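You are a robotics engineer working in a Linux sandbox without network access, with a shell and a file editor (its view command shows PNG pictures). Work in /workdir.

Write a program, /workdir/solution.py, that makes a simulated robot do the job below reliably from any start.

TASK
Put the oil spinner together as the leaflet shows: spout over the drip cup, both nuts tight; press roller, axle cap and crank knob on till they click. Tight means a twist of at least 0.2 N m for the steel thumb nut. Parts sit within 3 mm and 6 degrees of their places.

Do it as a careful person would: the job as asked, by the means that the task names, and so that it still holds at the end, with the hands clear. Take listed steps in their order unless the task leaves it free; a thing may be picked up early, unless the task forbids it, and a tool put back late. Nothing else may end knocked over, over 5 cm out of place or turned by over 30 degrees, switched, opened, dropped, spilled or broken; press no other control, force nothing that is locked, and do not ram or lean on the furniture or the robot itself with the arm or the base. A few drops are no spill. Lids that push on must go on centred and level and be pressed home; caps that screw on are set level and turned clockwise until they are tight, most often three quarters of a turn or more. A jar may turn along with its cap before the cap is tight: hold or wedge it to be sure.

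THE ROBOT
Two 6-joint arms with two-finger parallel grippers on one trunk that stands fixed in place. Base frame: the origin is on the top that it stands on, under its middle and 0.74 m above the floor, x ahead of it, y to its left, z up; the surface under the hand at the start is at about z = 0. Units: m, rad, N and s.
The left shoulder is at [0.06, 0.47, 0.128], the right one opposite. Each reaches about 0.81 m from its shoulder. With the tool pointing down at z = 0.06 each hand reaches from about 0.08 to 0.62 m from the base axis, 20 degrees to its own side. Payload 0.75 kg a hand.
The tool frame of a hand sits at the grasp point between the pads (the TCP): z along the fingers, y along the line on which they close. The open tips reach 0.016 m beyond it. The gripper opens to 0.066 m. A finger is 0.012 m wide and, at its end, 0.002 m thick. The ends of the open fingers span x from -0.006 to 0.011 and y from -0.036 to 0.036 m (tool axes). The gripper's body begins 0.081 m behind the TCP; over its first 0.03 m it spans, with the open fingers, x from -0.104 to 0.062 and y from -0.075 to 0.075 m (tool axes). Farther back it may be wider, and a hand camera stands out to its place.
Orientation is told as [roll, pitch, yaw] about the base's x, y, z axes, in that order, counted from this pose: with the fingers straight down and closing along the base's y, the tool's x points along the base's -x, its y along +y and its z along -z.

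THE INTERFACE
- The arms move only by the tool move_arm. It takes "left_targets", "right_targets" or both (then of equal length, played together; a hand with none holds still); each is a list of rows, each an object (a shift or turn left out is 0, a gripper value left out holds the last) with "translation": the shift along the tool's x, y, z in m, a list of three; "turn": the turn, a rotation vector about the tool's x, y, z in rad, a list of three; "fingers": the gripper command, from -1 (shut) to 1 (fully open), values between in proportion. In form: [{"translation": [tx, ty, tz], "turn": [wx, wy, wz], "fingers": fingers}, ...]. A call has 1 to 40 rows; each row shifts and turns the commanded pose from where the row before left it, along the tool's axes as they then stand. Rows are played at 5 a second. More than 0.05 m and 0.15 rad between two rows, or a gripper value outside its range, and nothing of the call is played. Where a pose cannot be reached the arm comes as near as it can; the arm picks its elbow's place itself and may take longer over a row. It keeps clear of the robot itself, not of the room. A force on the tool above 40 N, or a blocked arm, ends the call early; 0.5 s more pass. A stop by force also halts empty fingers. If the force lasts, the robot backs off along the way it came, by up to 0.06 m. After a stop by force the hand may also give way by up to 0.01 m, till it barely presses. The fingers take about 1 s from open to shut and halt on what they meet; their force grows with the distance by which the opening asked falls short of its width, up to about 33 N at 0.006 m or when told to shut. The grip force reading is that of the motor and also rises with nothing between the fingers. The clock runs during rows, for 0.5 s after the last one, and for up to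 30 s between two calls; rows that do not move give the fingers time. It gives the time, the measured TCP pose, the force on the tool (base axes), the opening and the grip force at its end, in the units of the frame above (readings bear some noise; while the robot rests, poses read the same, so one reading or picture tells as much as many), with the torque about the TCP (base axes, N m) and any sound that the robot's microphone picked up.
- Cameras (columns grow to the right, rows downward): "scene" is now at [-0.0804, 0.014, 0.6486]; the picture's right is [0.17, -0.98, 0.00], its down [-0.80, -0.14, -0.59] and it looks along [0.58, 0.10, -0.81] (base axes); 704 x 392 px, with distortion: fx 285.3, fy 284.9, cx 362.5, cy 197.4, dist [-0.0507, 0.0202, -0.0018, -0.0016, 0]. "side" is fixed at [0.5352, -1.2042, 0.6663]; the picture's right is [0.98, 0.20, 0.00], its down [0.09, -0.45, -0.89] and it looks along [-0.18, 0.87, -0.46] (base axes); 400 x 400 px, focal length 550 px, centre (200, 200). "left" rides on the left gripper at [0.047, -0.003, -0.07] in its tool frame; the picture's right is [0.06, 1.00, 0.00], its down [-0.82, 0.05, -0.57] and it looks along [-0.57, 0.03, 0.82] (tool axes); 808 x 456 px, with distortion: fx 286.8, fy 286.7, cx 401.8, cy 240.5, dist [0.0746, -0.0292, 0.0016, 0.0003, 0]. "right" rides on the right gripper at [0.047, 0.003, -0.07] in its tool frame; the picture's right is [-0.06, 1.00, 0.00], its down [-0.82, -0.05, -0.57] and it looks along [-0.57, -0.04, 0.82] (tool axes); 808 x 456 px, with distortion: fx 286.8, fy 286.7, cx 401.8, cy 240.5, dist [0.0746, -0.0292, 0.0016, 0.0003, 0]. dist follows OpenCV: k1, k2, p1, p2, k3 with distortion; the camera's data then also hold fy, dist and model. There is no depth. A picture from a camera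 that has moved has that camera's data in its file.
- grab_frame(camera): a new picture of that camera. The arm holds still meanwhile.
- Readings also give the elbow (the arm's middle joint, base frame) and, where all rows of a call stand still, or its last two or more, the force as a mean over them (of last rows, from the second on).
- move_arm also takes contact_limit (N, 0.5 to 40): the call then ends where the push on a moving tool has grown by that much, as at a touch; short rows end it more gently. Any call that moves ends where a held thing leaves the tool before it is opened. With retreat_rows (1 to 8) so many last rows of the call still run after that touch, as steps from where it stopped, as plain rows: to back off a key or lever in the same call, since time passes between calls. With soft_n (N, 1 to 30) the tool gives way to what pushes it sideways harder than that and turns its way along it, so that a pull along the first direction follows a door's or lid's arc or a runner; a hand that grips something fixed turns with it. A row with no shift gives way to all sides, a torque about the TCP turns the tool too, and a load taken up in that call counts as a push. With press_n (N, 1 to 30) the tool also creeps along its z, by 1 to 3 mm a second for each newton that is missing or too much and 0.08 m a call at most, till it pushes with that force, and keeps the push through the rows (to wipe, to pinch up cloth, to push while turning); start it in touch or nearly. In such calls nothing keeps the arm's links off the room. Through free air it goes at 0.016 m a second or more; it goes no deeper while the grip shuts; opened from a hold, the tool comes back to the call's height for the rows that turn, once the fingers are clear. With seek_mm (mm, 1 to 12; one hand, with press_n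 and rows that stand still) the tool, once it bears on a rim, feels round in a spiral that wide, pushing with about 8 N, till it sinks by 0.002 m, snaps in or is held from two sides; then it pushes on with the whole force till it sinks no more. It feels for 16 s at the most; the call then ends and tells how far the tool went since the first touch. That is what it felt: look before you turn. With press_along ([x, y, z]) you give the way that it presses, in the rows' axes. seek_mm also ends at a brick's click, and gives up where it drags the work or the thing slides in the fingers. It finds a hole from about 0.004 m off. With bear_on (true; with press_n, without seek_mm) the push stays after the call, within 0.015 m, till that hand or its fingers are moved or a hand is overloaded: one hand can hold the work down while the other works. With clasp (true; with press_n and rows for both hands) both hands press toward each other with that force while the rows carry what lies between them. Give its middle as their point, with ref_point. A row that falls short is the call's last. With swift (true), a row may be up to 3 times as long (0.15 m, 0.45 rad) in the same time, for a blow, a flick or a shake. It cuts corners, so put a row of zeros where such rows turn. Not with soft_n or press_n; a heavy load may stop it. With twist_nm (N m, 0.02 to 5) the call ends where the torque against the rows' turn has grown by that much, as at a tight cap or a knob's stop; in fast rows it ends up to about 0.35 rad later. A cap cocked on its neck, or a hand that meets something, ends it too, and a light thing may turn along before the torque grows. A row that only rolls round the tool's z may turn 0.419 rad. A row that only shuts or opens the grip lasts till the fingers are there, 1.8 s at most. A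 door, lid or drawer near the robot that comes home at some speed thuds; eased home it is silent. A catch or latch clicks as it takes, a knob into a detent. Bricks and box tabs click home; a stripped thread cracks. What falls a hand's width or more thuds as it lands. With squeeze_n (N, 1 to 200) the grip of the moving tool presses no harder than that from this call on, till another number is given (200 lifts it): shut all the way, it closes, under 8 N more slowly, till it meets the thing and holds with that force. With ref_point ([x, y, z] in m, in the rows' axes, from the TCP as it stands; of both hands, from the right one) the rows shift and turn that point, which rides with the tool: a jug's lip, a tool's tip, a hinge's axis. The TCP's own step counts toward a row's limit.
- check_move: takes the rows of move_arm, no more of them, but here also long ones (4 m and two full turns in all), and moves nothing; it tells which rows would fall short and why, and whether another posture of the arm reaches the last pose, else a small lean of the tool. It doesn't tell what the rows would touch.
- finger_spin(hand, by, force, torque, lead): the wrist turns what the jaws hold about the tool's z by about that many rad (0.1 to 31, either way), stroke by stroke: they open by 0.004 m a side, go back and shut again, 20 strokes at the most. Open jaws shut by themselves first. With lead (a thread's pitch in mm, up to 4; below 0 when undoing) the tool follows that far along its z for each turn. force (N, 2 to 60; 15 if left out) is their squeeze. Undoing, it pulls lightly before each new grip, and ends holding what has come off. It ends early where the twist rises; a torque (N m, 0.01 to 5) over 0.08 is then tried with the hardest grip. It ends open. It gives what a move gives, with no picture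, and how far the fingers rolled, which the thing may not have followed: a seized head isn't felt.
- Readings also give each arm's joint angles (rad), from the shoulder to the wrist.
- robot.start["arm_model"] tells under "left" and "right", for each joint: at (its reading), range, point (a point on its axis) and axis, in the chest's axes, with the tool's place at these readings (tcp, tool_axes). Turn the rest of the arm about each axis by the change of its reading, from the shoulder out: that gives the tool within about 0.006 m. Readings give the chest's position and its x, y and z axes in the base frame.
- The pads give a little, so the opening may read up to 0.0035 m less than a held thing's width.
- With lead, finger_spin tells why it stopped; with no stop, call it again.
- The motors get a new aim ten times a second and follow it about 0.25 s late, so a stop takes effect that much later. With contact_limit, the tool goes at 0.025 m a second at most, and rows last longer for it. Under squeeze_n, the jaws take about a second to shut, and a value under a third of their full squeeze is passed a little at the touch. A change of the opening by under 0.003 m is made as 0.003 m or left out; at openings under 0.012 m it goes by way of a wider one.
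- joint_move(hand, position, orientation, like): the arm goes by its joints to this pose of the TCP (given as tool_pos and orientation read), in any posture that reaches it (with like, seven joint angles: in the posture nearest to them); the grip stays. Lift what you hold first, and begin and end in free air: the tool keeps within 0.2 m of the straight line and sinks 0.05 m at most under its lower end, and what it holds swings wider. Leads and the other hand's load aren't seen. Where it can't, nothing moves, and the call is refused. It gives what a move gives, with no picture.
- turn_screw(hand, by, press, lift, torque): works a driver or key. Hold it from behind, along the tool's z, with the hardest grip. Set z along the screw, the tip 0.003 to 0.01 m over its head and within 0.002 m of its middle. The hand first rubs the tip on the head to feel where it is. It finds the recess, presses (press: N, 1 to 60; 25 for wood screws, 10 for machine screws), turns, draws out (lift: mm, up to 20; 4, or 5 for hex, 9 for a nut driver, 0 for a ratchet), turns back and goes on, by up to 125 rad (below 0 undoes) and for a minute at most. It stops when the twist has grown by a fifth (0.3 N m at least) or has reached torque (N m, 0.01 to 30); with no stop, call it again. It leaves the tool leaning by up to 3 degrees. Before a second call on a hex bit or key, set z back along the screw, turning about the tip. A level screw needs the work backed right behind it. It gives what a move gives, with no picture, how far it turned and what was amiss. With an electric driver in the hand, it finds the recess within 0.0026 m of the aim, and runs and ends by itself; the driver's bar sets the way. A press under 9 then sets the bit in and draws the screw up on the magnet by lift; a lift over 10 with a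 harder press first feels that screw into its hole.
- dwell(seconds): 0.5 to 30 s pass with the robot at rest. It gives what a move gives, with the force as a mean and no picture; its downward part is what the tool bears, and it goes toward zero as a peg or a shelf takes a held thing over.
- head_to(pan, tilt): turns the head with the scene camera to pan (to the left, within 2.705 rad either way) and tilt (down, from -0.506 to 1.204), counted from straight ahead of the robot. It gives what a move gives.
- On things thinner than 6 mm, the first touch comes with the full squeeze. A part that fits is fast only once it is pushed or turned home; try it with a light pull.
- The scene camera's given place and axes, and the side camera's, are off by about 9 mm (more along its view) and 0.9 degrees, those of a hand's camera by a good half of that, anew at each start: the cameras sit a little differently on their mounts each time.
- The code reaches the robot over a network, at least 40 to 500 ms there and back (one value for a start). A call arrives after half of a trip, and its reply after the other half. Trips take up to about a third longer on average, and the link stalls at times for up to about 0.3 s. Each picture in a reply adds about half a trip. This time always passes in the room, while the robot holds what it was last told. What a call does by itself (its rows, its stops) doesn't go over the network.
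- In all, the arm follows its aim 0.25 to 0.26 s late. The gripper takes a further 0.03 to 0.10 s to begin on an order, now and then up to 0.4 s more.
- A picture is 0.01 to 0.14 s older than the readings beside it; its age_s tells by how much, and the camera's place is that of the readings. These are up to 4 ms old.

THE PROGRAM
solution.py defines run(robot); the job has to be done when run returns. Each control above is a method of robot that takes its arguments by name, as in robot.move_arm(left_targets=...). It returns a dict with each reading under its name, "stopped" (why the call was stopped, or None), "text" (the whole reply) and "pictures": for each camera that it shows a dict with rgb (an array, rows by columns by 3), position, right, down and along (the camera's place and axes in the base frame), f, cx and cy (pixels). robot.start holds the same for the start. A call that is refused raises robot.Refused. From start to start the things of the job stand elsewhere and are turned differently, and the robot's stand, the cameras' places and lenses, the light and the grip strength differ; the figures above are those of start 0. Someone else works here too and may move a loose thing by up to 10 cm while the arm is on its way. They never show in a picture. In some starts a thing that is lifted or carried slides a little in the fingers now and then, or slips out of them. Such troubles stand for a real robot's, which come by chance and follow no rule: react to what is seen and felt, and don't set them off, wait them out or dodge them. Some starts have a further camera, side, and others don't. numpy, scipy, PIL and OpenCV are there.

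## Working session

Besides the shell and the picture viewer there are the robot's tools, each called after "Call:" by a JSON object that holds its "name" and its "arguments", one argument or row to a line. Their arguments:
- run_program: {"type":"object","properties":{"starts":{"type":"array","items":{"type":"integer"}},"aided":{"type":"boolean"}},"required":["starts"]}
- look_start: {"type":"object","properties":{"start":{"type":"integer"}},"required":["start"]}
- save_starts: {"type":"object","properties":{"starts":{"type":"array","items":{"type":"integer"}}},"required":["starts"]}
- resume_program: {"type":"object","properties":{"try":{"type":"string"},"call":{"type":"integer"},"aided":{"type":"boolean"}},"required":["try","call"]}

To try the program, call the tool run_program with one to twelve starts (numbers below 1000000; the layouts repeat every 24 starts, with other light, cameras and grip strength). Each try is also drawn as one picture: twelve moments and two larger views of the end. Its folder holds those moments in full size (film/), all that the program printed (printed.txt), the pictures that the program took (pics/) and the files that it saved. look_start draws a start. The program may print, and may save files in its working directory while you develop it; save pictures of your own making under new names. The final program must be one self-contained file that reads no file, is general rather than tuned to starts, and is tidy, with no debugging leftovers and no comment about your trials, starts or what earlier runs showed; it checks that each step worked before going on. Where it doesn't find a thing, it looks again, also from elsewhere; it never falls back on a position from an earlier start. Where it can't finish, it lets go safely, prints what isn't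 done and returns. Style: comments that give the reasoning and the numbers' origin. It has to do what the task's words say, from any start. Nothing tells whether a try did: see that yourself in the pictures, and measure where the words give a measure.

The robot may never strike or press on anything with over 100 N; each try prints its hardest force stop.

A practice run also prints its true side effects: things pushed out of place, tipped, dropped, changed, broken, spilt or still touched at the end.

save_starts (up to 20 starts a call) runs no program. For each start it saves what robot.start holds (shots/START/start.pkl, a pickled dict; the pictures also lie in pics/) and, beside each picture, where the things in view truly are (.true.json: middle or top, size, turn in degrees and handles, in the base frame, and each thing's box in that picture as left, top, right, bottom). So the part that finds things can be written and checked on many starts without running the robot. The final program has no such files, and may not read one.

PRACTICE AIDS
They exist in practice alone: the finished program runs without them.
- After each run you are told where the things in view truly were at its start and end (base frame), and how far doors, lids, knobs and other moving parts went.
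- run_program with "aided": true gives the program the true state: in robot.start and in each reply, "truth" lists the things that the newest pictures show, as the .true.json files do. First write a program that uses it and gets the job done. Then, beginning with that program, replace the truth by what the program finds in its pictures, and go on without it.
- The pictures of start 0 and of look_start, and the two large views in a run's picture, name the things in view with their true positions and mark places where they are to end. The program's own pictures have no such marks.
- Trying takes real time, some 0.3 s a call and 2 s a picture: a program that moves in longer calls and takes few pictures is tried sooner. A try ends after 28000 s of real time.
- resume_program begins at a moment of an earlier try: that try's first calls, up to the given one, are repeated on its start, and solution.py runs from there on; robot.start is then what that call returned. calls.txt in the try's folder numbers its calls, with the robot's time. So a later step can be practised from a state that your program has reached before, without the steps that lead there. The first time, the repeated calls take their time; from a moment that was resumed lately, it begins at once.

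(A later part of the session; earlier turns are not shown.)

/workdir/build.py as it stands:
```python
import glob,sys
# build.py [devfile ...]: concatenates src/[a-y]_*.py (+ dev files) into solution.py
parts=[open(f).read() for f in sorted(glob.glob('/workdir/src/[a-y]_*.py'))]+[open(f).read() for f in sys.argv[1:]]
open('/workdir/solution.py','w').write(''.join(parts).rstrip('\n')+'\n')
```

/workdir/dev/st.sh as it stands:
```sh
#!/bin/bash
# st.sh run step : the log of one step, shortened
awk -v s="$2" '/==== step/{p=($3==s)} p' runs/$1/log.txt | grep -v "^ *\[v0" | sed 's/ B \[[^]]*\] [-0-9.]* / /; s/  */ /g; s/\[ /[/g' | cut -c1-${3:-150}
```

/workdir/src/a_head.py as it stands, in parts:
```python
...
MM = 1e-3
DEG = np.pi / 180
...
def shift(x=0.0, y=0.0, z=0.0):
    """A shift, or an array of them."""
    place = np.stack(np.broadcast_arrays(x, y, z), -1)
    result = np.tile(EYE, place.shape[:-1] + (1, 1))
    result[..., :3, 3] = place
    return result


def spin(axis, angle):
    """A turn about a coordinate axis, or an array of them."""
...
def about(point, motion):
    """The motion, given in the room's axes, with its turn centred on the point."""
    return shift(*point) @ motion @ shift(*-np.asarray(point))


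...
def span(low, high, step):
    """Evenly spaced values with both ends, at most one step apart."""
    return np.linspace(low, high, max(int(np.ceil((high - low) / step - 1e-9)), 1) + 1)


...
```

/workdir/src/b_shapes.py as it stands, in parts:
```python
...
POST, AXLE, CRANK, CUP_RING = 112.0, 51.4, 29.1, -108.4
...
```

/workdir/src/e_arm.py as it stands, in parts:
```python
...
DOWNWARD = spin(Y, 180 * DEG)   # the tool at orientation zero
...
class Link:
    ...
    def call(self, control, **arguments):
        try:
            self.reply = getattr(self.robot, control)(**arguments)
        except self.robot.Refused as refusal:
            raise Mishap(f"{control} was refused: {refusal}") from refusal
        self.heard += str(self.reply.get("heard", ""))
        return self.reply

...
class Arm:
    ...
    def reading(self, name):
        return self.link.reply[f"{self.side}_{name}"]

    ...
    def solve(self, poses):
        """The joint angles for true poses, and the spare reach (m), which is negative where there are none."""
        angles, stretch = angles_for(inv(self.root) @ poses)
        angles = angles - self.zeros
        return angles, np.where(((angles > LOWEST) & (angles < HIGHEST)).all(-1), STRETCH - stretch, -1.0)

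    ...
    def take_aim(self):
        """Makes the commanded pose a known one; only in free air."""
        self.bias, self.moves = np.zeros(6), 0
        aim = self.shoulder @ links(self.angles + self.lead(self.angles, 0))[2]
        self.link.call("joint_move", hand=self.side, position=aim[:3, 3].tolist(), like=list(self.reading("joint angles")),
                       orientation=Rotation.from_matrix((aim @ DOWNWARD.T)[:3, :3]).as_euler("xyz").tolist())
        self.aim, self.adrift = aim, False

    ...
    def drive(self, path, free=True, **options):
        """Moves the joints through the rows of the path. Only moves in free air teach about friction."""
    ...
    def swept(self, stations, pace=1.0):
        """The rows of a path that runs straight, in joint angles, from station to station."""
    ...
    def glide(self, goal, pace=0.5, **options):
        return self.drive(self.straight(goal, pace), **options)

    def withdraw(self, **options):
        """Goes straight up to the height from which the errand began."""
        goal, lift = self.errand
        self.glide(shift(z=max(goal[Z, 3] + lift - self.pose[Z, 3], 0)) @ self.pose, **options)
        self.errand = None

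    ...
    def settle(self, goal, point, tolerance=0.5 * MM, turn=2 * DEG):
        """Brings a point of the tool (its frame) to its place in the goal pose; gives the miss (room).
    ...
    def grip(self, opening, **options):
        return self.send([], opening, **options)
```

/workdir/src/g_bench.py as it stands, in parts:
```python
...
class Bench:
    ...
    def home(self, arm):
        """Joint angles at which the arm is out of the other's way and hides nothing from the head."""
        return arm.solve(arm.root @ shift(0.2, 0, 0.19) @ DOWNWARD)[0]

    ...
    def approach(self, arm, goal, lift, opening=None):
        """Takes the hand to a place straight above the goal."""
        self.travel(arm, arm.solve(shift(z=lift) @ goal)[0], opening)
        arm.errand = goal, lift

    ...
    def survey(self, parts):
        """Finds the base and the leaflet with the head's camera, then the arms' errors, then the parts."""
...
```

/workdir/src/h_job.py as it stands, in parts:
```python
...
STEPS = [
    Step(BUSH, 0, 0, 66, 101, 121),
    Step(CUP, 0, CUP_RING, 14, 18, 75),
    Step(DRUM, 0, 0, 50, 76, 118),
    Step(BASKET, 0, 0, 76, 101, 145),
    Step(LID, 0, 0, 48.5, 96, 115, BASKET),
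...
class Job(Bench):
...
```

```bash
cd /workdir; dev/st.sh 040_start10 0 200 | head -90
```

```text
==== step 0 call 68 time 119.80 cpu 28.55
chain bearing bush 4.23 [('right', np.int64(8))]
move bearing bush right True 30.00
measure bearing bush 0.75 [-0.39 -1.63 0.02]
measure bearing bush 0.59 [-0.24 0.15 -0.08]
gripped bearing bush 20.70 21.80
 T [215.2 -325.68 5. ] tilt 0 yaw 149.00 [0.0, 0.01] inhand err [1.63 1. 0.07]
grip bearing bush 0.50 116 [0.01 -0.07 -0.04 0.1 0. 0.22] free 0.69 [0.43 0.58 -0.14 -1.39 -0.23 3.29]
 T [0.47 1.01 126. ] tilt 0 yaw -165.00 [0.121, 0.131] inhand err [-0.53 0.68 -0.5 ]
slip? bearing bush 0.67 1.15 [-0.21 -3.3 0.07 0.58 0.11 -1.35] 20.70 votes 114 3 3 0
base 0.79 345 [0.02 0.88 0.08 0.09] 0.89
 drift 0.79 345 [0.88 0.11 0.09]
 off [-0.09 -0.09 -0.17 0.53 0.13 55.56]
 T [0.5 2.01 112. ] tilt 0 yaw -165.00 [0.107, 0.117] inhand err [-0.51 0.9 -0.74]
slip? bearing bush 0.67 1.19 [-0.16 -3.64 0.07 0.25 0.04 -0.73] 20.70 votes 114 4 4 0
base 0.81 345 [-0.01 0.9 0.24 0.13] 0.93
 drift 0.81 345 [0.89 0.26 0.13]
 off [0.03 -0.18 -0.18 1.07 0.47 41.73]
 settle 4 [0.23 -0.23 -0.45 0.23 0.25 -1.02] [55.23 -49.14 60.66 10. 49.79 -32.04] [-0.07 0.06 -0.18 0.02 -0.15 -0.13] [-3.0, -5.9, -2.0]
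settled 0.34 4.52
in -3.08 [0.4 -0.91 0.05 2.24 1.38 31.92] [4.2, 4.7, 10.8]
in2 -3.44 [0.28 -0.75 -0.11 2.57 1.44 31.56] [-5.0, -9.8, 6.7]
BLOCKED
 T [1.47 0.97 113. ] tilt 27 yaw -168.00 [0.102, 0.125] inhand err [-1.48 -1.37 0.05]
 wide 0.20 0.66 [-0.97 25.97 0.88 -1.08 0.38 -3.94]
slip? bearing bush 0.66 9.06 [-0.97 25.97 0.88 -1.08 0.38 -3.94] 21.10 votes 115 69 8 33
SLIPPED
MISHAP the bearing bush has turned in the fingers 
 T [-208.86 -319.88 65. ] tilt 91 yaw 119.00 [0.05, 0.08] inhand err [-2.14 -3.97 -3.23]
slip? bearing bush 0.84 1.26 [0.19 -0.03 -0.29 0.4 -0.13 0.14] 21.10 votes 125 6 0 6
measure bearing bush 0.55 [-2. 1.04 -0.02]
spot 0.79 0.79
base 0.82 1211 [0.07 0.08 -0.07 -0.41] 0.22
chain bearing bush 7.37 [('right', np.int64(11))]
move bearing bush right True -35.00
measure bearing bush 0.57 [0.06 0.22 0.01]
measure bearing bush 0.71 [0.37 0.48 0.03]
gripped bearing bush 20.40 21.90
 T [-209.82 -318.85 11. ] tilt 90 yaw 119.00 [-0.003, 0.024] inhand err [-1.02 -3.63 -0.02]
grip bearing bush 0.79 128 [0. -0.19 -0.02 0.13 0.12 -0.11] free 0.78 [-0.1 -0.44 0.14 -0.07 -0.01 0.09]
 T [-2.57 0.11 122. ] tilt 1 yaw -134.00 [0.117, 0.127] inhand err [-2.34 1.38 -0.09]
slip? bearing bush 0.74 0.43 [-0.17 0.59 0.22 0.44 -0.02 -1.1 ] 20.40 votes 128 0 0 0
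base 0.70 311 [0.36 0.94 0.22 0.72] 1.31
 drift 0.69 313 [1.15 -0.21 1.01]
 off [0.3 0.41 0.05 -0.8 1.62 51.46]
 T [0.47 1.01 110. ] tilt 1 yaw -135.00 [0.105, 0.116] inhand err [-1.71 1.47 -0.68]
slip? bearing bush 0.71 0.44 [-0.28 0.58 0.37 0.18 -0.05 -0.59] 20.40 votes 128 0 0 0
base 0.68 361 [0.27 1. 0.09 1. ] 1.18
 drift 0.68 361 [1.08 -0.07 1.14]
 off [-0.04 0.25 -0.02 -0.18 -0.92 40.21]
settled 0.56 4.95
in 0.16 [0.46 -0.91 -0.27 1.26 -0.61 35.16] [3.5, 0.5, 12.2]
BLOCKED
 T [0.43 0.01 111. ] tilt 6 yaw -135.00 [0.104, 0.117] inhand err [-1.75 1.19 0.2 ]
slip? bearing bush 0.76 1.85 [-0.51 4.43 0.78 -0.05 -0.07 -0.13] 20.40 votes 128 62 13 57
SLIPPED
base 0.71 362 [0.24 0.97 0.03 0.75] 1.08
 drift 0.70 360 [1.05 -0.14 0.89]
 off [-1.26 4.21 0.04 -1.5 -1.02 40.24]
settled 0.40 3.84
in -0.84 [0.14 -1. -0.27 -0.72 -0.96 34.16] [4.2, 1.0, 12.5]
BLOCKED
 T [-0.57 0.04 112. ] tilt 3 yaw -135.00 [0.106, 0.118] inhand err [-1.99 0.91 -0.34]
slip? bearing bush 0.78 1.57 [-0.26 3.68 0.45 -0.38 -0.05 1.82] 20.40 votes 127 33 16 26
base 0.67 347 [0.29 1.11 0.35 0.77] 1.43
 drift 0.66 346 [1.28 0.01 1.05]
 off [0.14 0.08 -0.01 -0.83 -0.07 41.55]
settled 0.40 4.11
in -0.79 [0. -0.96 -0.36 -0.64 -0.68 34.21] [4.5, 0.8, 11.0]
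BLOCKED
 T [-2.57 0.11 109. ] tilt 3 yaw -135.00 [0.103, 0.115] inhand err [-2.16 0.89 -0.77]
slip? bearing bush 0.83 1.64 [-0.02 3.83 0.01 -0.54 -0.01 2.14] 20.40 votes 127 33 18 24
base 0.71 360 [0.19 1.24 0.19 0.62] 1.36
 drift 0.71 360 [1.31 0.04 0.75]
 off [0.34 0.24 -0.04 -0.41 1.71 38.69]
settled 0.34 3.26
in -0.50 [0.23 -0.77 -0.18 -0.42 -0.6 34.5 ] [3.0, 0.4, 12.0]
BLOCKED
 T [-1.57 0.08 113. ] tilt 3 yaw -135.00 [0.107, 0.119] inhand err [-1.75 1.14 -0.13]
slip? bearing bush 0.78 1.57 [0.24 3.78 -0.51 -0.55 0.09 2.02] 20.40 votes 127 39 10 32
SLIPPED
base 0.69 337 [0.33 1.16 0.32 0.66] 1.51
 drift 0.66 336 [1.33 -0.03 0.92]
 off [-2.67 2.91 0.27 0.45 1.95 41.94]
settled 0.45 3.28
in -11.26 [0.07 -0.03 -0.25 0.02 -0.08 23.74] [5.6, 3.3, 2.9]
down [-0.03 -0.18 -0.4 -0.24 0.8 0.17] [4.9, 3.6, 5.1]
 T [-0.6 -0.95 71. ] tilt 0 yaw -135.00 [0.066, 0.076] 
base 0.68 199 [0.31 0.94 0.25 0.54] 1.27
 heights 0.72 0.45 0.24 31.45
```

```bash
cd /workdir; dev/st.sh 040_start10 9 210 | grep -v "^ T" | grep -B22 -A3 "MISHAP" | head -120
```

```text
 nut 0.57 [0.37 0.52 -0.28]
 regrip [0.32 0.04 -0.46] 24.50 [0.15, 0.23, 0.14]
 wring 0.06 0.18 [0.17, 0.12, 0.36] [13.8, -22.4, 3.9] [0.19 -0.08 -0.75] 24.80
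 wring 0.14 0.12 [0.25, 0.14, 0.35] [12.5, -20.7, 4.3] [-0.21 -0.02 -0.35] 25.20
 wring 0.22 0.08 [0.19, 0.11, 0.26] [13.4, -17.5, 2.1] [-0.07 -0.13 -0.71] 25.20
 wring 0.30 -0.01 [0.33, 0.09, 0.26] [13.2, -18.8, 3.3] [-0.5 -0.25 -0.45] 24.80
 wring 0.38 -0.09 [0.35, 0.1, 0.18] [13.5, -19.0, 3.6] [-0.62 -0.63 -0.03] 24.50
 wring 0.44 0.08 [0.32, 0.13, 0.31] [12.6, -18.1, 2.6] [-0.91 -0.65 0.14] 24.50
 wring 0.52 0.17 [0.31, 0.15, 0.37] [12.3, -16.8, 3.3] [-0.24 -0.25 -0.35] 24.50
 wring 0.60 0.10 [0.38, 0.22, 0.29] [12.3, -15.8, 4.5] [-0.31 -0.49 -0.36] 24.80
 regrip [-0.51 -0.22 -1.07] 24.80 [-0.04, -0.06, -0.03]
 >> 751 move_arm stopped in row 3 (left hand): the torque grew by the amount asked
stroke 0.03 0.00 stopped in row 3 (left hand): the torque grew by t -0.11 [-0.27, -0.17, -0.12] [-10.4, 12.2, -2.0] [-0.07 0.33 0.05 0.18 0.53 -0.82] 24.80
 settle 4 [0.13 0.14 -1.46 -1.63 2.8 -9.91] [-48.04 -49.42 51.11 9.5 52.45 -14.88] [0.13 0.46 -0.44 -0.3 0. 0.37] [-10.9, 13.3, -4.8]
 settle 5 [1.15 1.08 -0.03 -1.76 1.71 -13.19] [-47.58 -50.67 53.15 8.31 50.06 -12.84] [0.13 0.6 -0.2 -0.3 0.02 0.36] [14.2, -16.4, 3.0]
 settle 6 [0.42 0.15 -1.14 -1.65 1.06 -6.67] [-47.75 -49.88 52.57 9. 51.15 -14.33] [0.11 0.64 -0.2 -0.28 0.04 0.4 ] [-8.3, 11.4, -3.1]
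 settle 4 [-0.2 -0.17 -1.65 -0.63 0.68 -3.87] [-48.28 -49.46 52.14 10.72 52.16 -16.96] [0.12 0.7 0.05 -0.23 -0.09 0.38] [-11.6, 15.0, -4.7]
 settle 5 [-0.21 -0.18 -2.15 -0.44 2.03 -3.84] [-48.52 -49.18 51.68 11.24 52.48 -17.86] [0.15 0.7 0.05 -0.25 -0.08 0.38] [-8.3, 8.8, -2.0]
 settle 6 [-0.57 -0.45 -3.03 -1.03 0.82 -5.12] [-48.61 -48.89 50.78 11.81 53.7 -18.81] [0.15 0.67 0.05 -0.26 -0.23 0.37] [-11.2, 14.2, -4.9]
 settle 4 [-0.29 -0.11 -2.13 -1.43 0.13 -4.25] [-49.06 -48.96 51.24 13.85 53.4 -22.18] [0.15 0.78 0.25 -0.28 -0.27 0.33] [-11.5, 13.8, -5.5]
 settle 5 [-0.1 -0.42 -3.14 -1.12 1.07 -3.8 ] [-49.28 -48.64 50.75 14.31 53.88 -23.6 ] [0.13 0.78 0.25 -0.21 -0.28 0.31] [-10.1, 15.2, -4.0]
 settle 6 [0.79 0.7 -0.01 -1.11 0.33 -7.57] [-48.54 -50.21 53.22 12.18 50.82 -19.43] [0.11 0.9 0.31 -0.19 -0.21 0.27] [10.8, -13.3, 2.3]
MISHAP the hand does not get to the nut 
spot 0.72 0.72
base 0.73 487 [0.74 -0.63 -0.59 0.07] 2.13
BASE MOVED 2.13
--
 wring 0.22 0.06 [0.25, 0.16, 0.17] [12.6, -16.4, 2.4] [-0.57 -0.27 -0.39] 25.20
 wring 0.29 -0.06 [-0.1, -0.29, 0.13] [-13.2, 11.1, 0.6] [-0.54 -0.39 -0.44] 24.80
 wring 0.37 -0.12 [-0.1, -0.3, 0.09] [-15.0, 11.9, 0.6] [-1.21 -0.33 0.07] 24.50
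 wring 0.45 0.03 [-0.11, -0.29, 0.24] [-14.1, 10.9, 0.5] [-1.23 -0.28 0.1 ] 24.50
 wring 0.51 0.15 [-0.15, -0.23, 0.32] [-14.7, 10.3, 0.2] [-1.04 -0.29 0.02] 24.50
 wring 0.59 0.11 [-0.13, -0.28, 0.33] [-14.1, 11.5, -0.5] [-0.89 -0.32 -0.04] 24.80
 nut 0.51 [0.51 0.52 -0.33]
 regrip [0.31 -0.61 1.7 ] 24.50 [0.06, -0.19, -0.04]
 wring 0.06 0.26 [0.21, 0.28, 0.45] [12.6, -20.0, 4.5] [0.7 0.13 1.24] 24.80
 wring 0.14 0.14 [0.26, 0.07, 0.38] [12.6, -18.9, 2.4] [0.27 0.11 1.44] 24.80
 regrip [0.29 0.52 0.7 ] 24.80 [-0.02, -0.17, -0.03]
 >> 822 move_arm stopped in row 3 (left hand): the torque grew by the amount asked
stroke 0.03 0.00 stopped in row 3 (left hand): the torque grew by t -0.11 [-0.27, -0.09, -0.23] [-7.7, 14.7, -3.1] [-0.02 0.55 0.02 1.13 1.18 0.36] 25.20
 settle 4 [1.53 1.13 -0.57 -2.45 2.59 -15.22] [-53.53 -44.43 42.24 28.26 64.44 -49.93] [0.11 0.61 -0.58 -0.29 -0.27 0.5 ] [13.5, -18.6, 4.3]
 settle 5 [0.6 0.78 -2.5 -1.12 0.55 -10.5 ] [-53.94 -43.55 41.36 29.35 66.35 -51.75] [0.13 0.7 -0.58 -0.39 -0.34 0.58] [-10.7, 17.7, -6.2]
 settle 6 [0.74 0.52 -2.92 -1.38 1.34 -9.58] [-53.95 -43.1 40.67 29.19 66.82 -52.02] [0.12 0.8 -0.58 -0.39 -0.3 0.55] [-11.5, 17.8, -5.6]
 settle 4 [1.24 1.09 -0.06 -1.45 4.1 -11.56] [-54.17 -43.06 40.5 29.59 66.4 -52.6 ] [0.21 0.79 -0.33 -0.52 -0.46 0.66] [13.9, -20.7, 4.9]
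 settle 5 [0.49 0.46 -1.84 -1.05 2.92 -6.37] [-54.4 -41.79 38.93 30.08 68.48 -53.88] [0.25 0.7 -0.33 -0.55 -0.59 0.7 ] [-11.5, 18.5, -5.2]
 settle 6 [0.65 0.47 -3.06 -1.89 2.91 -8.73] [-54.5 -41.11 37.3 30.38 69.82 -54.69] [0.25 0.65 -0.33 -0.55 -0.67 0.64] [-12.0, 18.1, -6.6]
 settle 4 [0.81 0.38 -2.39 -3.19 1.31 -6.62] [-54.59 -40.16 35.96 31.08 71.3 -56.84] [0.16 0.59 -0.08 -0.46 -0.53 0.55] [-13.7, 19.6, -6.0]
 settle 5 [0.48 0.54 -3.25 -2.02 1.94 -7.18] [-54.97 -39.54 34.82 31.73 72.52 -57.56] [0.16 0.57 -0.08 -0.5 -0.54 0.52] [-12.4, 19.0, -5.7]
 settle 6 [1.43 0.89 -0.23 -2.45 2.41 -9.4 ] [-54.41 -41.83 38.66 30.58 68.57 -55.61] [0.14 0.58 0.17 -0.51 -0.5 0.57] [13.6, -21.5, 4.1]
MISHAP the hand does not get to the nut 
spot 0.73 0.73
base 0.72 490 [0.43 -0.8 -0.45 0.12] 1.52
BASE MOVED 1.52
--
stroke 0.50 0.00 -0.02 [-0.11, -0.35, 0.31] [-17.9, 11.0, -0.8] [0.09 -0.31 -0.06 0.59 0.15 -0.22] 24.50
 nut 0.58 [0.68 0.44 -0.22]
 regrip [0.11 -0.66 0.48] 24.50 [0.31, 0.16, 0.23]
stroke 0.49 0.00 0.07 [0.33, 0.15, 0.29] [13.1, -17.9, 2.6] [0.12 -0.17 -0.09 0.44 -0.41 0.36] 24.50
stroke 0.49 0.00 -0.03 [-0.14, -0.35, 0.2] [-14.0, 10.0, -0.1] [0.17 -0. -0.13 -0.47 -0.16 0.83] 24.50
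stroke 0.50 0.00 -0.11 [-0.03, -0.37, 0.23] [-18.0, 11.8, 0.2] [0.11 0.09 -0.08 -0.14 -0.42 0.35] 24.50
 nut 0.52 [0.48 0.45 -0.04]
 settle 4 [-0.3 0.51 -0.85 0.08 -0.89 2.28] [-55.53 -39.98 37.73 33.22 72.17 -60.66] [-0.11 0.26 -0.3 0.02 0.23 -0.06] [2.4, -2.8, -0.8]
 settle 5 [0.22 0.14 0.45 0.34 -0.44 -2.08] [-55.21 -40.75 38.12 32.06 71.48 -59.13] [-0.12 0.36 -0.3 0.04 0.29 -0.07] [6.7, -11.3, -0.5]
 settle 6 [0.05 -0.29 1.4 0.03 -0.33 2.12] [-54.97 -40.87 38.94 31.46 70.62 -58.23] [-0.12 0.36 -0.3 -0. 0.44 0.03] [5.5, -8.6, 1.1]
 regrip [0.03 -0.33 2.12] 24.50 [-0.04, -0.3, -0.03]
 >> 892 move_arm stopped in row 3 (left hand): the torque grew by the amount asked
stroke 0.01 0.00 stopped in row 3 (left hand): the torque grew by t -0.18 [-0.24, -0.02, -0.29] [-10.3, 17.3, -2.8] [0.22 0.66 -0.16 2.62 0.67 1.05] 24.50
 settle 4 [0.85 0.75 -1.89 -1.3 1.09 -10.66] [-55.06 -39.98 35.04 32.12 72.93 -58.72] [-0.03 0.48 -0.3 -0.31 -0.21 0.11] [-12.7, 19.9, -6.3]
 settle 5 [0.96 0.79 -2.87 -0.91 1.69 -9.73] [-55.26 -39.45 34.29 32.48 73.62 -59.71] [-0. 0.57 -0.3 -0.39 -0.19 0.24] [-12.5, 19.5, -7.4]
 settle 6 [0.73 0.62 -3.26 -1.69 1.93 -8.39] [-55.26 -38.74 33.19 32.5 74.4 -59.69] [0. 0.59 -0.3 -0.43 -0.2 0.26] [-13.9, 19.5, -6.9]
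 settle 4 [0.97 0.93 -0.18 0.5 2.45 -7.97] [-55.33 -40.16 35.95 32.48 72.34 -59.59] [0.13 0.81 -0.11 -0.64 -0.1 0.51] [14.4, -22.4, 4.5]
 settle 5 [0.2 0.12 -0.64 -0.46 1.64 -2.45] [-55.19 -39. 34.56 32.15 73.64 -59.18] [0.15 0.67 -0.11 -0.65 -0.28 0.54] [-13.4, 18.8, -6.8]
 settle 6 [0.65 -0.04 -0.5 0.04 2.53 -9.28] [-55.15 -38.98 33.17 31.54 74.51 -58.46] [0.18 0.67 -0.11 -0.61 -0.4 0.45] [-7.8, 11.4, -7.7]
 settle 4 [0.65 0.24 -0.59 -0.59 1.4 -3.88] [-55.11 -39.46 35.17 32.04 73.07 -59.38] [0.23 0.73 0.1 -0.68 -0.2 0.66] [-4.0, 7.3, 0.3]
 settle 5 [0.51 0.12 -0.8 -1.07 1.27 -3.16] [-55.08 -39.12 34.65 32.03 73.48 -59.35] [0.2 0.73 0.1 -0.62 -0.17 0.63] [-10.9, 17.6, -5.2]
 settle 6 [-0.06 -0.14 -0.15 -0.93 0.57 -3.23] [-55. -39.09 34.46 31.76 73.78 -58.27] [0.21 0.73 0.1 -0.7 -0.14 0.6 ] [-5.0, 8.7, -7.7]
MISHAP the hand does not get to the nut 
spot 0.71 0.71
base 0.75 496 [0.1 -0.46 -0.34 0.09] 0.72
base 0.72 46 [-0.06 -0.48 -0.54 0.03] 0.82
```

```bash
cd /workdir; dev/st.sh 040_start5 9 210 | grep -v "^ T" | grep -B16 -A3 "MISHAP" | head -60; dev/st.sh 040_start10 8 210 | grep -B12 -A12 MISHAP | grep -v "^ rest" | head -60
```

```text
stroke 0.51 0.00 0.02 [0.21, -0.01, 0.24] [-5.3, -20.5, -0.8] [0. 0.05 -0. -0.29 -0.38 0.14] 25.00
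 nut 0.71 [-0.83 0.43 -0.71]
 settle 4 [-0.21 0.13 0.57 -1.24 -0.35 1.68] [46.63 -42.22 41.03 35.17 79.74 -70.18] [-0.03 0.81 -1.18 0.11 0.34 0.25] [-1.4, -1.0, -3.0]
 settle 5 [-0.52 0.1 -0.1 -0.06 0.15 1.43] [46.56 -42.31 41.27 35.56 79.89 -70.99] [-0.03 0.81 -1.18 0.1 0.39 0.38] [10.8, 11.1, 4.3]
 regrip [-0.06 0.15 1.43] 25.00 [0.04, -0.2, -0.15]
 >> 541 move_arm stopped in row 6 (right hand): the torque grew by the amount asked
stroke 0.47 0.00 stopped in row 6 (right hand): the torque grew by -0.24 [0.07, -0.14, -0.28] [-2.6, -1.6, -0.4] [-0.05 0.19 0.04 0.99 -0.42 0.79] 25.00
 settle 4 [-0.81 0.35 -3.04 -1.8 -2.88 -8.06] [49.7 -52.46 56.51 29.7 60.94 -50.8 ] [0. 0.9 -1.18 -0.2 0.24 0.48] [-12.0, -12.3, -4.6]
 settle 5 [-1.4 0.74 -0.22 -2.85 -0.79 -11.12] [49.95 -54.14 58.89 28.91 58.22 -48.53] [0.09 1.01 -0.97 -0.36 0.22 0.64] [13.2, 14.5, 2.6]
 settle 6 [-0.62 0.08 -0.83 -0.85 -0.37 -5.65] [49.98 -53.57 58.69 28.98 59.07 -48.76] [0.12 1.1 -0.97 -0.44 0.24 0.64] [-9.9, -11.5, -3.6]
 settle 4 [-1.01 0.72 -0.08 -2.89 -1.59 -10.27] [49.96 -53.57 57.96 28.76 59.12 -48.83] [0.19 1.12 -0.72 -0.47 -0.08 0.67] [12.9, 14.6, 3.2]
 settle 5 [-0.29 0.16 -1.83 -1.36 -0.04 -5.5 ] [49.67 -52.8 57.33 29.35 60.79 -50.43] [0.23 1.16 -0.72 -0.5 -0.17 0.7 ] [-12.2, -12.1, -4.0]
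 settle 6 [-0.31 0.16 -2.64 -1.24 -1.43 -3.11] [49.63 -52.25 56.9 29.71 61.1 -51.32] [0.24 1.15 -0.72 -0.55 -0.15 0.76] [-9.7, -12.1, -3.7]
 settle 4 [-1.07 0.54 -0.2 -2.5 -2.13 -8.09] [49.48 -52.49 56.64 30.14 60.99 -51.88] [0.29 1.03 -0.47 -0.58 -0.38 0.74] [13.6, 14.6, 2.6]
 settle 5 [-0.14 -0.02 -1.35 -1.25 -2.32 -4.19] [49.47 -51.47 55.35 30.05 62.73 -52.23] [0.28 0.94 -0.47 -0.58 -0.52 0.62] [-11.7, -12.4, -5.2]
 settle 6 [-0.19 0.58 -2.79 -2.16 -2.76 -4.78] [49.32 -50.99 54.43 30.19 63.53 -53.73] [0.24 0.91 -0.47 -0.47 -0.46 0.51] [-12.4, -13.1, -4.8]
MISHAP the hand does not get to the nut 
spot 0.59 0.59
base 0.76 365 [-1.66 -0.18 3.11 0.03] 6.36
BASE MOVED 6.36
==== step 8 call 314 time 513.80 cpu 70.31
chain thumb nut 10.84 [('right', np.int64(4)), ('left', np.int64(4))]
move thumb nut right False -0.00
measure thumb nut 0.85 [0.23 0.33 -0. ]
measure thumb nut 0.70 [0.52 0.09 -0.08]
gripped thumb nut 24.80 22.30
 T [-79.23 -361.43 7. ] tilt 0 yaw -128.00 [0.0, 0.014] inhand err [-0.59 -1.33 0.09]
grip thumb nut 0.82 122 [-0. 0.06 -0. 0.18 0.02 0.08] free 0.85 [0.07 1.21 -0. 0.25 0.01 -0.33]
 >> 323 move_arm heard: thud | stopped in row 10 (right hand): the held thing left the tool
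MISHAP stopped in row 10 (right hand): the held thing left the tool; the commanded pose is now the measured one 
spot 0.77 0.77
base 0.71 484 [0.11 -0.19 -0.05 -0.01] 0.33
dumped hunt 344
 TRUE steel thumb nut [349. -211. 7.] tilt 180 [0.0, 0.014]
 TRUE steel thumb nut [248. -472. 7.] tilt 0 [0.0, 0.014]
```

```bash
cd /workdir; dev/st.sh 040_start10 8 190 | grep -v "^ rest" | sed -n 14,60p; dev/st.sh 040_start10 9 150 | grep -v "^ T" | grep -n "stroke\|regrip" | sed -n 1,400p | awk 'NR<6 || NR%8==0' | cut -c1-120 | head -40
```

```text
 TRUE steel thumb nut [349. -211. 7.] tilt 180 [0.0, 0.014]
 TRUE steel thumb nut [248. -472. 7.] tilt 0 [0.0, 0.014]
fallen thumb nut 0.77 [0.35 -0.21 0.01] 180.00 False
chain thumb nut 34.00 [('right', np.int64(17)), ('right', np.int64(11)), ('left', np.int64(4))]
move thumb nut right False -35.00
measure thumb nut 0.65 [1.12 1.05 -0.03]
measure thumb nut 0.72 [0.35 -0.11 -0.1 ]
gripped thumb nut 24.50 22.10
 T [-38.75 -233.77 7. ] tilt 180 yaw -72.00 [0.0, 0.014] inhand err [-1.06 -1.39 0.28]
grip thumb nut 0.62 197 [0. -0.09 0.01 0.1 0.23 0.39] free 0.76 [0.83 -2.4 0.64 -0.23 -0.07 0.31]
 T [-265.78 -287.87 68. ] tilt 92 yaw -119.00 [0.049, 0.087] inhand err [1.77 -3.54 0.64]
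slip? thumb nut 0.73 1.03 [0.02 4.77 0.05 0.6 -0.06 -0.75] 24.10 votes 222 32 27 5
measure thumb nut 0.60 [-0.07 -0.23 -0.1 ]
chain thumb nut 15.75 [('right', np.int64(11)), ('left', np.int64(4))]
move thumb nut right False -35.00
measure thumb nut 0.38 [1.99 -1.92 -0.02]
measure thumb nut 0.54 [0.97 1.14 -0.04]
gripped thumb nut 24.10 21.90
 T [-265.88 -290.87 13. ] tilt 90 yaw -121.00 [-0.006, 0.031] inhand err [-1.48 -2.57 0.85]
grip thumb nut 0.67 164 [0.01 0.1 -0.06 -0.32 -0.05 0.52] free 0.77 [0.03 0.03 0.01 -0.58 -0.11 1.1 ]
 T [-165.96 220.95 60. ] tilt 1 yaw -76.00 [0.053, 0.067] inhand err [-1.47 -1.3 0.33]
slip? thumb nut 0.68 0.18 [-0.04 0.16 0.06 0.17 0.02 -0.21] 24.10 votes 160 0 0 0
measure thumb nut 0.72 [-0.93 0.81 -0.05]
chain thumb nut 0.82 [('left', np.int64(4))]
move thumb nut left True 0.00
measure thumb nut 0.86 [-1.5 -0.63 -0. ]
measure thumb nut 0.66 [0.26 -0.07 0.03]
gripped thumb nut 24.10 22.00
 T [-165.92 221.95 7. ] tilt 0 yaw -76.00 [0.0, 0.014] inhand err [-0.54 0.25 0.02]
grip thumb nut 0.74 120 [-0. 0.01 -0. 0.08 -0.01 -0.09] free 0.72 [-0.31 0.19 -0. 0.11 0.02 -0.15]
 T [-112.64 -0.04 193. ] tilt 0 yaw 70.00 [0.186, 0.2] inhand err [-0.2 -0.61 -0.43]
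slip? thumb nut 0.84 0.31 [0.23 0.8 -0. -0.03 -0.04 0.01] 24.10 votes 120 0 0 0
base 0.72 113 [0.22 -0.74 -0.01 0.06] 0.86
 drift 0.63 275 [-0.24 -0.19 0.57]
 off [-0.11 -0.21 0.28 0.03 -0.98 21.2 ]
 T [-111.67 -1.08 182. ] tilt 0 yaw 70.00 [0.175, 0.189] inhand err [-0.05 -0.39 0.16]
slip? thumb nut 0.89 0.30 [0.06 1.09 -0. 0.13 -0.04 -0.17] 24.10 votes 120 0 0 0
base 0.75 124 [0.33 -0.58 -0.08 0.07] 0.92
 drift 0.69 247 [-0.44 -0.4 0.6 ]
 off [-0.03 -0.19 0.18 -0.76 0.18 9.84]
settled 0.52 4.14
in -2.36 [0.19 0.13 0.17 -0.43 -0.41 0.24] [8.2, -21.4, 6.6]
stroke 2.99 5.44 -0.01 [0.41, 0.24, 0.04] [3.3, -7.1, 13.6] [0.17 -0.05 0. -0.06 0.09 1.09] 24.10
stroke 2.31 5.08 0.00 [0.36, -0.05, 0.05] [1.8, -5.8, 0.7] [-0.16 -0.12 -0. 0.27 0.12 1.02] 24.10
 regrip [-0.34 0.46 1.71] 24.50 [0.13, 0.03, -0.01]
stroke 5.30 4.23 -0.01 [0.47, 0.04, 0.04] [4.5, -10.1, 4.1] [-0.33 -0.11 -0. 0.54 -0.01 1.26] 24.10
 regrip [-0.02 -0.33 -0.03] 24.50 [0.31, 0.09, 0.0]
27:stroke 1.50 5.68 -0.13 [-0.08, -0.36, 0.2] [-17.2, 11.9, -5.0] [-0.37 -0.19 0.28 -1.42 0.02 -0.23] 24.50
30: regrip [-0.02 -0.69 -0.69] 24.50 [0.17, 0.28, 0.13]
31:stroke 1.48 5.45 -0.14 [-0.05, -0.38, 0.21] [-20.7, 15.3, 0.1] [-0.41 0.1 0.31 -0.69 -0.56 -0.37] 24.50
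33: regrip [-0.04 0.29 -1.94] 24.50 [-0.08, -0.22, -0.07]
34:stroke 1.47 5.21 -0.09 [-0.17, -0.29, 0.18] [-17.3, 10.7, 0.1] [-0.41 -0.24 0.31 -2.22 -0.57 -1.86] 24.50
39: regrip [0.2 0.05 -0.77] 25.20 [0.19, 0.26, 0.1]
51: regrip [0.11 0.2 0.45] 24.80 [0.17, 0.28, 0.12]
66: regrip [-0.19 0.02 0.58] 24.50 [0.14, 0.2, 0.15]
78: regrip [-0.31 -0.06 1.42] 24.80 [0.14, 0.28, 0.09]
93: regrip [-0.02 -0.5 -1.36] 24.80 [-0.1, -0.1, -0.1]
105:stroke 0.34 0.29 -0.17 [-0.12, -0.44, 0.22] [-16.5, 10.1, -2.1] [-0.12 -0.19 0.09 0.06 -0.28 1.99] 24.50
115:stroke 0.46 0.00 0.18 [-0.08, -0.05, 0.28] [-17.0, 11.3, -0.8] [0.35 -0.08 -0.26 -0.31 -0.22 1.07] 24.50
159:stroke 0.03 0.00 stopped in row 3 (left hand): the torque grew by t -0.11 [-0.27, -0.17, -0.12] [-10.4, 12.2, -2.0] 
216:stroke 0.49 0.00 0.09 [0.34, 0.17, 0.31] [12.7, -15.7, 2.5] [0.05 0.25 -0.04 0.64 -0.53 1.01] 24.50
226:stroke 0.49 0.00 0.07 [0.33, 0.15, 0.29] [13.1, -17.9, 2.6] [0.12 -0.17 -0.09 0.44 -0.41 0.36] 24.50
269: regrip [-0.86 0.36 -2.19] 24.80 [-0.05, -0.31, -0.02]
```

```bash
cd /workdir; grep -rh "torque grew" runs/0[0-2]*/log.txt runs/0[0-2]*/printed.txt 2>/dev/null | cut -c1-260 | sed 's/^ *>> [0-9]* //' | sort | uniq -c | sort -rn | head -5; sed -n 749,756p runs/040_start10/calls.txt | cut -c1-400; dev/st.sh 040_start6 9 210 | grep -v "^ T" | tail -32;  grep -c "torque grew" runs/040*/log.txt
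```

```text
      3 move_arm stopped in row 5 (right hand): the torque grew by the amount asked
      3 move_arm stopped in row 5 (left hand): the torque grew by the amount asked
      2 move_arm stopped in row 6 (right hand): the torque grew by the amount asked
      2 move_arm stopped in row 6 (left hand): the torque grew by the amount asked
      2 move_arm stopped in row 5 (left hand): the torque grew by the amount asked; the commanded pose is now the measured one
749 1306.2 s move_arm
750 1307.4 s move_arm
751 1308.5 s move_arm
752 1310.3 s move_arm
753 1311.2 s move_arm
754 1312.2 s move_arm
755 1313.2 s move_arm
756 1314.1 s move_arm
settled 0.32 5.12
in -2.30 [-0.52 0.12 0.06 -1.07 -0.61 0.3 ] [15.7, 17.9, 7.3]
stroke 3.00 5.44 0.01 [0.1, -0.15, 0.06] [-5.4, -6.7, 1.2] [-0.06 -0.27 -0. 0.04 -0.06 0.02] 24.90
stroke 2.39 5.06 0.00 [-0.27, 0.27, 0.05] [7.8, 9.8, 5.0] [-0.25 0.19 0. 0.08 0.06 -0.17] 24.90
 regrip [0.23 -0.32 -1.25] 24.60 [-0.16, 0.05, -0.01]
stroke 5.37 4.21 0.07 [-0.26, 0.18, 0.12] [10.6, 12.3, 6.7] [-0.13 0.19 0. 0.01 0.31 -1.33] 24.60
 regrip [-0.19 -0.23 -1.73] 24.40 [-0.02, -0.05, -0.05]
stroke 5.37 3.35 0.03 [-0.08, 0.08, 0.08] [-0.5, -1.1, -0.3] [-0.24 0.18 0. 0.11 0.1 -1.91] 24.40
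 regrip [0.55 0.04 -0.41] 24.90 [0.14, -0.26, 0.02]
stroke 5.37 2.50 0.04 [-0.19, 0.18, 0.09] [5.7, 4.7, 0.3] [0.3 -0.44 0. -0.49 -0. 0.93] 24.90
 regrip [-0.06 0.32 0.13] 24.90 [-0.17, 0.3, 0.02]
stroke 5.35 1.65 0.05 [-0.28, 0.31, 0.1] [6.3, 7.2, 5.1] [-0.23 0.05 0. 1.29 0.12 -0.15] 24.90
 regrip [0.38 -0.18 -0.66] 24.90 [-0.33, 0.07, -0.06]
stroke 5.38 0.79 0.01 [0.08, -0.03, 0.06] [-2.9, -3.1, 0.2] [0. -0.32 0. -0.26 0.21 -0.83] 24.60
 regrip [-0.28 -0.07 -0.61] 24.40 [0.07, -0.33, -0.04]
stroke 2.77 0.35 0.04 [-0.21, 0.26, 0.09] [5.8, 6.3, 4.0] [-0.08 0.49 0. -0.27 -0.09 0.46] 24.40
stroke 0.50 0.27 -0.01 [0.07, 0.02, 0.04] [-1.4, -2.4, -2.1] [0.15 0.41 -0. -0.26 0.1 0.46] 24.40
stroke 0.50 0.19 0.03 [0.13, -0.05, 0.08] [-1.9, -3.3, -3.0] [0.38 0.34 -0. -0.17 0.35 0.46] 24.40
stroke 0.50 0.11 -0.00 [0.18, -0.17, 0.05] [-3.4, -4.9, -4.2] [0.47 -0.01 0. -0.02 0.29 0.34] 24.40
stroke 0.50 0.03 0.04 [-0.09, -0.02, 0.09] [-0.3, -1.0, -2.2] [0.43 -0.21 0. 0.04 0.11 0.35] 24.40
stroke 0.50 0.00 0.01 [-0.01, -0.05, 0.06] [-0.7, -1.1, -3.5] [0.24 -0.3 0. 0.07 0.12 0.41] 24.40
 regrip [-0.54 -0.23 -0.4 ] 24.40 [0.0, -0.19, 0.01]
 >> 393 move_arm stopped in row 6 (right hand): the torque grew by the amount asked
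stroke 0.42 0.00 stopped in row 6 (right hand): the torque grew by -0.25 [0.14, -0.04, -0.2] [-2.2, -1.6, 0.1] [-0.12 -0.06 -0. 1.07 0.18 -0.4 ] 24.40
 regrip [-0.32 -0.6 -1.01] 24.40 [-0.04, 0.27, -0.04]
 wring 0.03 0.12 [-0.21, 0.23, 0.17] [15.4, 17.5, 5.2] [1. 0.09 -1.14] 24.40
 wring 0.11 0.16 [-0.28, 0.23, 0.21] [14.8, 17.1, 6.2] [1.4 -0.08 -1.43] 24.40
 wring 0.18 0.26 [-0.17, 0.26, 0.31] [6.2, 5.8, 0.0] [1.48 -0.07 -1.52] 24.40
 wring 0.25 0.31 [-0.25, 0.15, 0.36] [10.5, 12.4, 1.3] [1.68 -0. -1.53] 24.40
spot 0.60 0.60
base 0.69 491 [0.15 0. -0.75 -0.14] 1.04
BASE MOVED 1.04
runs/040_start0/log.txt:0
runs/040_start10/log.txt:10
runs/040_start2/log.txt:2
runs/040_start5/log.txt:6
runs/040_start6/log.txt:4
runs/040_start7/log.txt:6
runs/040_start8/log.txt:4
runs/040_start9/log.txt:10
```

```bash
cd /workdir; cat > dev/z_stop.py <<'E'
def run(robot):
    job=Job(robot);arm=job.arms[0]
    for a in job.arms:
        a.take_aim();a.drive(a.swept([a.angles, job.home(a)]))
    U=np.repeat([DEG,MM],3)
    for far,tilt in ((0.62,30),(0.4,0)):
        goal=arm.root@spin(Z,-0.5)@shift(far,0,0.12)@spin(Y,-tilt*DEG)@DOWNWARD
        arm.take_aim()
        arm.drive(arm.swept([arm.angles,arm.solve(goal)[0]]))
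        def say(t): print(t,(arm.pose-goal)[:3,3]/MM,'aim-read',(arm.aim-arm.read_pose)[:3,3]/MM,arm.bias/DEG,arm.reading('contact_force'))
        arm.settle(goal,np.zeros(3));say('settled')
        for k in range(2):
            for t in range(4):
                r=arm.drive(arm.solve(about(goal[:3,3],spin(Z,span(0.1,0.5,0.1)))@goal)[0],free=False,twist_nm=0.02)
                if r['stopped']: break
                arm.glide(goal)
            print(r['stopped']);say('stop')
            arm.link.call('dwell',seconds=1.0);say('dwell')
            arm.grip(0.04);say('grip')
            arm.glide(goal,free=False);say('back')
            arm.glide(shift(z=0.03)@goal,free=False);arm.glide(goal,free=False);say('updown')
            b=arm.bias;arm.take_aim();arm.bias=b;say('take')
            arm.glide(shift(z=0.03)@goal,free=False);arm.glide(goal,free=False);say('updown')
E
python build.py dev/z_note.py dev/z_stop.py
```

```text
(no output)
```

Call:
{"name": "run_program", "arguments": {
  "starts": [0],
  "aided": true
}}

```text
start 0: the program ran to its end; ended at 146 s after 76 calls; force stops 0; side effects: none; picture: runs/041_start0/film.png
truly, at the start (base frame, m): spinner base middle [0.325, 0.033, 0.084], turned -88.0 degrees; drip cup middle [0.214, -0.328, 0.014], turned -37.0 degrees; bearing bush middle [0.085, -0.231, 0.005], turned 82.0 degrees; spinner drum middle [0.56, 0.294, 0.04], turned 95.0 degrees; spinner basket middle [0.282, 0.298, 0.048], turned -85.0 degrees; spinner lid middle [0.269, 0.484, 0.011], turned 159.0 degrees; spacer sleeve middle [0.13, -0.085, 0.02], turned -131.0 degrees; spacer sleeve middle [0.336, -0.258, 0.02], turned 61.0 degrees; bridge bar middle [0.279, -0.173, 0.021], turned -169.0 degrees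; hand wheel middle [0.496, -0.377, 0.013], turned 146.0 degrees; steel thumb nut middle [0.109, -0.173, 0.007], turned -112.0 degrees; steel thumb nut middle [0.472, -0.028, 0.007], turned -40.0 degrees; drive roller middle [0.445, -0.221, 0.009], turned -32.0 degrees; axle cap middle [0.507, -0.239, 0.007], turned 174.0 degrees; crank knob middle [0.407, 0.225, 0.009], turned 86.0 degrees; oil spinner leaflet middle [0.634, -0.01, 0.133], turned -90.0 degrees
truly, at the end (base frame, m): spinner base middle [0.325, 0.033, 0.084], turned -88.0 degrees; drip cup middle [0.214, -0.328, 0.014], turned -37.0 degrees; bearing bush middle [0.085, -0.231, 0.005], turned 82.0 degrees; spinner drum middle [0.56, 0.294, 0.04], turned 95.0 degrees; spinner basket middle [0.282, 0.298, 0.048], turned -85.0 degrees; spinner lid middle [0.269, 0.484, 0.011], turned 159.0 degrees; spacer sleeve middle [0.13, -0.085, 0.02], turned -131.0 degrees; spacer sleeve middle [0.336, -0.258, 0.02], turned 61.0 degrees; bridge bar middle [0.279, -0.173, 0.021], turned -169.0 degrees; hand wheel middle [0.496, -0.377, 0.013], turned 146.0 degrees; steel thumb nut middle [0.109, -0.173, 0.007], turned -112.0 degrees; steel thumb nut middle [0.472, -0.028, 0.007], turned -40.0 degrees; drive roller middle [0.445, -0.221, 0.009], turned -32.0 degrees; axle cap middle [0.507, -0.239, 0.007], turned 174.0 degrees; crank knob middle [0.407, 0.225, 0.009], turned 86.0 degrees; oil spinner leaflet middle [0.634, -0.01, 0.133], turned -90.0 degrees
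11  0.4  -0.66 -0.17  0.38  0.2 ] [-10.3, 5.0, -2.5]
None
stop [ 0.75  0.19 -1.19] aim-read [ 0.62  0.47 11.02] [-0.    0.59 -1.3  -0.07  0.7   0.16] [9.3, -5.8, 7.6]
dwell [ 0.75  0.29 -1.59] aim-read [ 0.62  0.37 11.42] [-0.    0.59 -1.3  -0.07  0.7   0.16] [7.5, -4.6, 6.2]
grip [ 0.75  0.59 -1.89] aim-read [ 0.62  0.07 11.72] [-0.    0.59 -1.3  -0.07  0.7   0.16] [6.9, -4.7, 5.2]
back [-0.75 -0.31  3.51] aim-read [-5.41  1.   33.94] [-0.    0.59 -1.3  -0.07  0.7   0.16] [14.6, -7.0, 1.7]
updown [-0.65 -0.51 -0.69] aim-read [ 0.74 -1.45  5.42] [-0.    0.59 -1.3  -0.07  0.7   0.16] [-7.7, 4.6, -0.7]
take [-0.15 -0.71 -4.49] aim-read [-2.96  1.55 23.88] [-0.    0.59 -1.3  -0.07  0.7   0.16] [19.6, -10.5, 9.5]
updown [-0.45 -1.61  0.31] aim-read [-4.9   2.64 32.07] [-0.    0.59 -1.3  -0.07  0.7   0.16] [26.3, -14.4, 10.9]
settled [ 0.02 -0.28 -0.49] aim-read [-0.64  1.13 10.42] [-0.09  0.22 -0.4   0.    0.15 -0.28] [0.9, -0.5, -2.0]
None
stop [-0.58 -0.28  0.21] aim-read [-2.6   2.72 13.92] [-0.05  0.26 -0.21  0.09 -0.17  0.09] [5.6, -4.0, -1.4]
dwell [-0.68 -0.18  0.51] aim-read [-2.5   2.62 13.62] [-0.05  0.26 -0.21  0.09 -0.17  0.09] [5.1, -2.6, -0.2]
grip [-0.78 -0.08  0.61] aim-read [-2.4   2.52 13.52] [-0.05  0.26 -0.21  0.09 -0.17  0.09] [4.9, -2.7, -0.6]
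back [ 0.42 -0.68  0.71] aim-read [-1.77  3.07 13.43] [-0.05  0.26 -0.21  0.09 -0.17  0.09] [12.3, -6.4, 5.0]
updown [ 0.72 -0.78 -0.49] aim-read [-2.41  2.56 14.63] [-0.05  0.26 -0.21  0.09 -0.17  0.09] [14.6, -8.3, 6.9]
take [ 0.72 -0.88 -0.49] aim-read [-1.1   0.71  9.99] [-0.05  0.26 -0.21  0.09 -0.17  0.09] [4.6, -3.0, 1.3]
updown [ 0.02 -1.38  0.41] aim-read [-2.77  1.21 13.73] [-0.05  0.26 -0.21  0.09 -0.17  0.09] [14.7, -8.4, 6.6]
None
stop [-0.88 -1.28 -1.09] aim-read [-2.71  1.69 14.86] [ 0.02  0.21 -0.13  0.09  0.02  0.07] [10.5, -6.3, 4.4]
dwell [-1.08 -1.18 -0.99] aim-read [-2.51  1.59 14.76] [ 0.02  0.21 -0.13  0.09  0.02  0.07] [9.7, -5.5, 3.3]
grip [-1.18 -1.08 -0.99] aim-read [-2.41  1.49 14.76] [ 0.02  0.21 -0.13  0.09  0.02  0.07] [8.9, -4.2, 1.7]
back [ 0.42  0.32 -1.19] aim-read [2.33 0.   5.46] [ 0.02  0.21 -0.13  0.09  0.02  0.07] [-13.6, 7.2, -8.3]
updown [-0.18 -0.58 -0.79] aim-read [-3.21  1.32 14.84] [ 0.02  0.21 -0.13  0.09  0.02  0.07] [15.4, -7.4, 6.6]
take [ 0.12 -0.88 -0.89] aim-read [-1.38  0.9  10.06] [ 0.02  0.21 -0.13  0.09  0.02  0.07] [8.8, -4.2, 4.9]
updown [ 0.52 -0.58  0.11] aim-read [-2.84  3.26 13.94] [ 0.02  0.21 -0.13  0.09  0.02  0.07] [15.4, -8.1, 7.4]
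```

```bash
cd /workdir; cat > dev/z_stop.py <<'E'
def show(*a,**k): pass
def run(robot):
    job=Job(robot);job.survey([s.part for s in STEPS])
    for arm,x,tilt in ((job.arms[0],POST,30),(job.arms[0],-POST,0)):
        at=job.base@shift(x*MM,0,0.16);d=(at-arm.root)[:2,3]
        goal=shift(*at[:3,3])@spin(Z,np.arctan2(d[1],d[0]))@spin(Y,-tilt*DEG)@DOWNWARD@shift(z=-0.0115)
        job.approach(arm,goal,0.05,0.03)
        def say(t): print(t,(arm.pose-goal)[:3,3]/MM,'aim-read',(arm.aim-arm.read_pose)[:3,3]/MM,arm.bias/DEG,arm.reading('contact_force'))
        for k in range(2):
            arm.glide(goal);arm.settle(goal,np.zeros(3));say('settled');arm.grip(0)
            r=arm.drive(arm.solve(about(at[:3,3],spin(Z,-span(0.1,0.4,0.1)))@goal)[0],free=False,twist_nm=0.02)
            print(r['stopped']);say('stop')
            arm.grip(0.03);say('open')
            arm.link.call('dwell',seconds=1.0);say('dwell')
            arm.glide(shift(z=0.03)@goal,free=False);say('up30');arm.glide(goal,free=False);say('down')
            arm.glide(shift(z=0.03)@goal,free=False)
            b=arm.bias;arm.take_aim();arm.bias=b;say('take')
            arm.glide(shift(z=0.06)@goal,free=False);say('up60');arm.glide(goal,free=False);say('down')
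        arm.withdraw()
E
python build.py dev/z_note.py dev/z_stop.py
```

```text
(no output)
```

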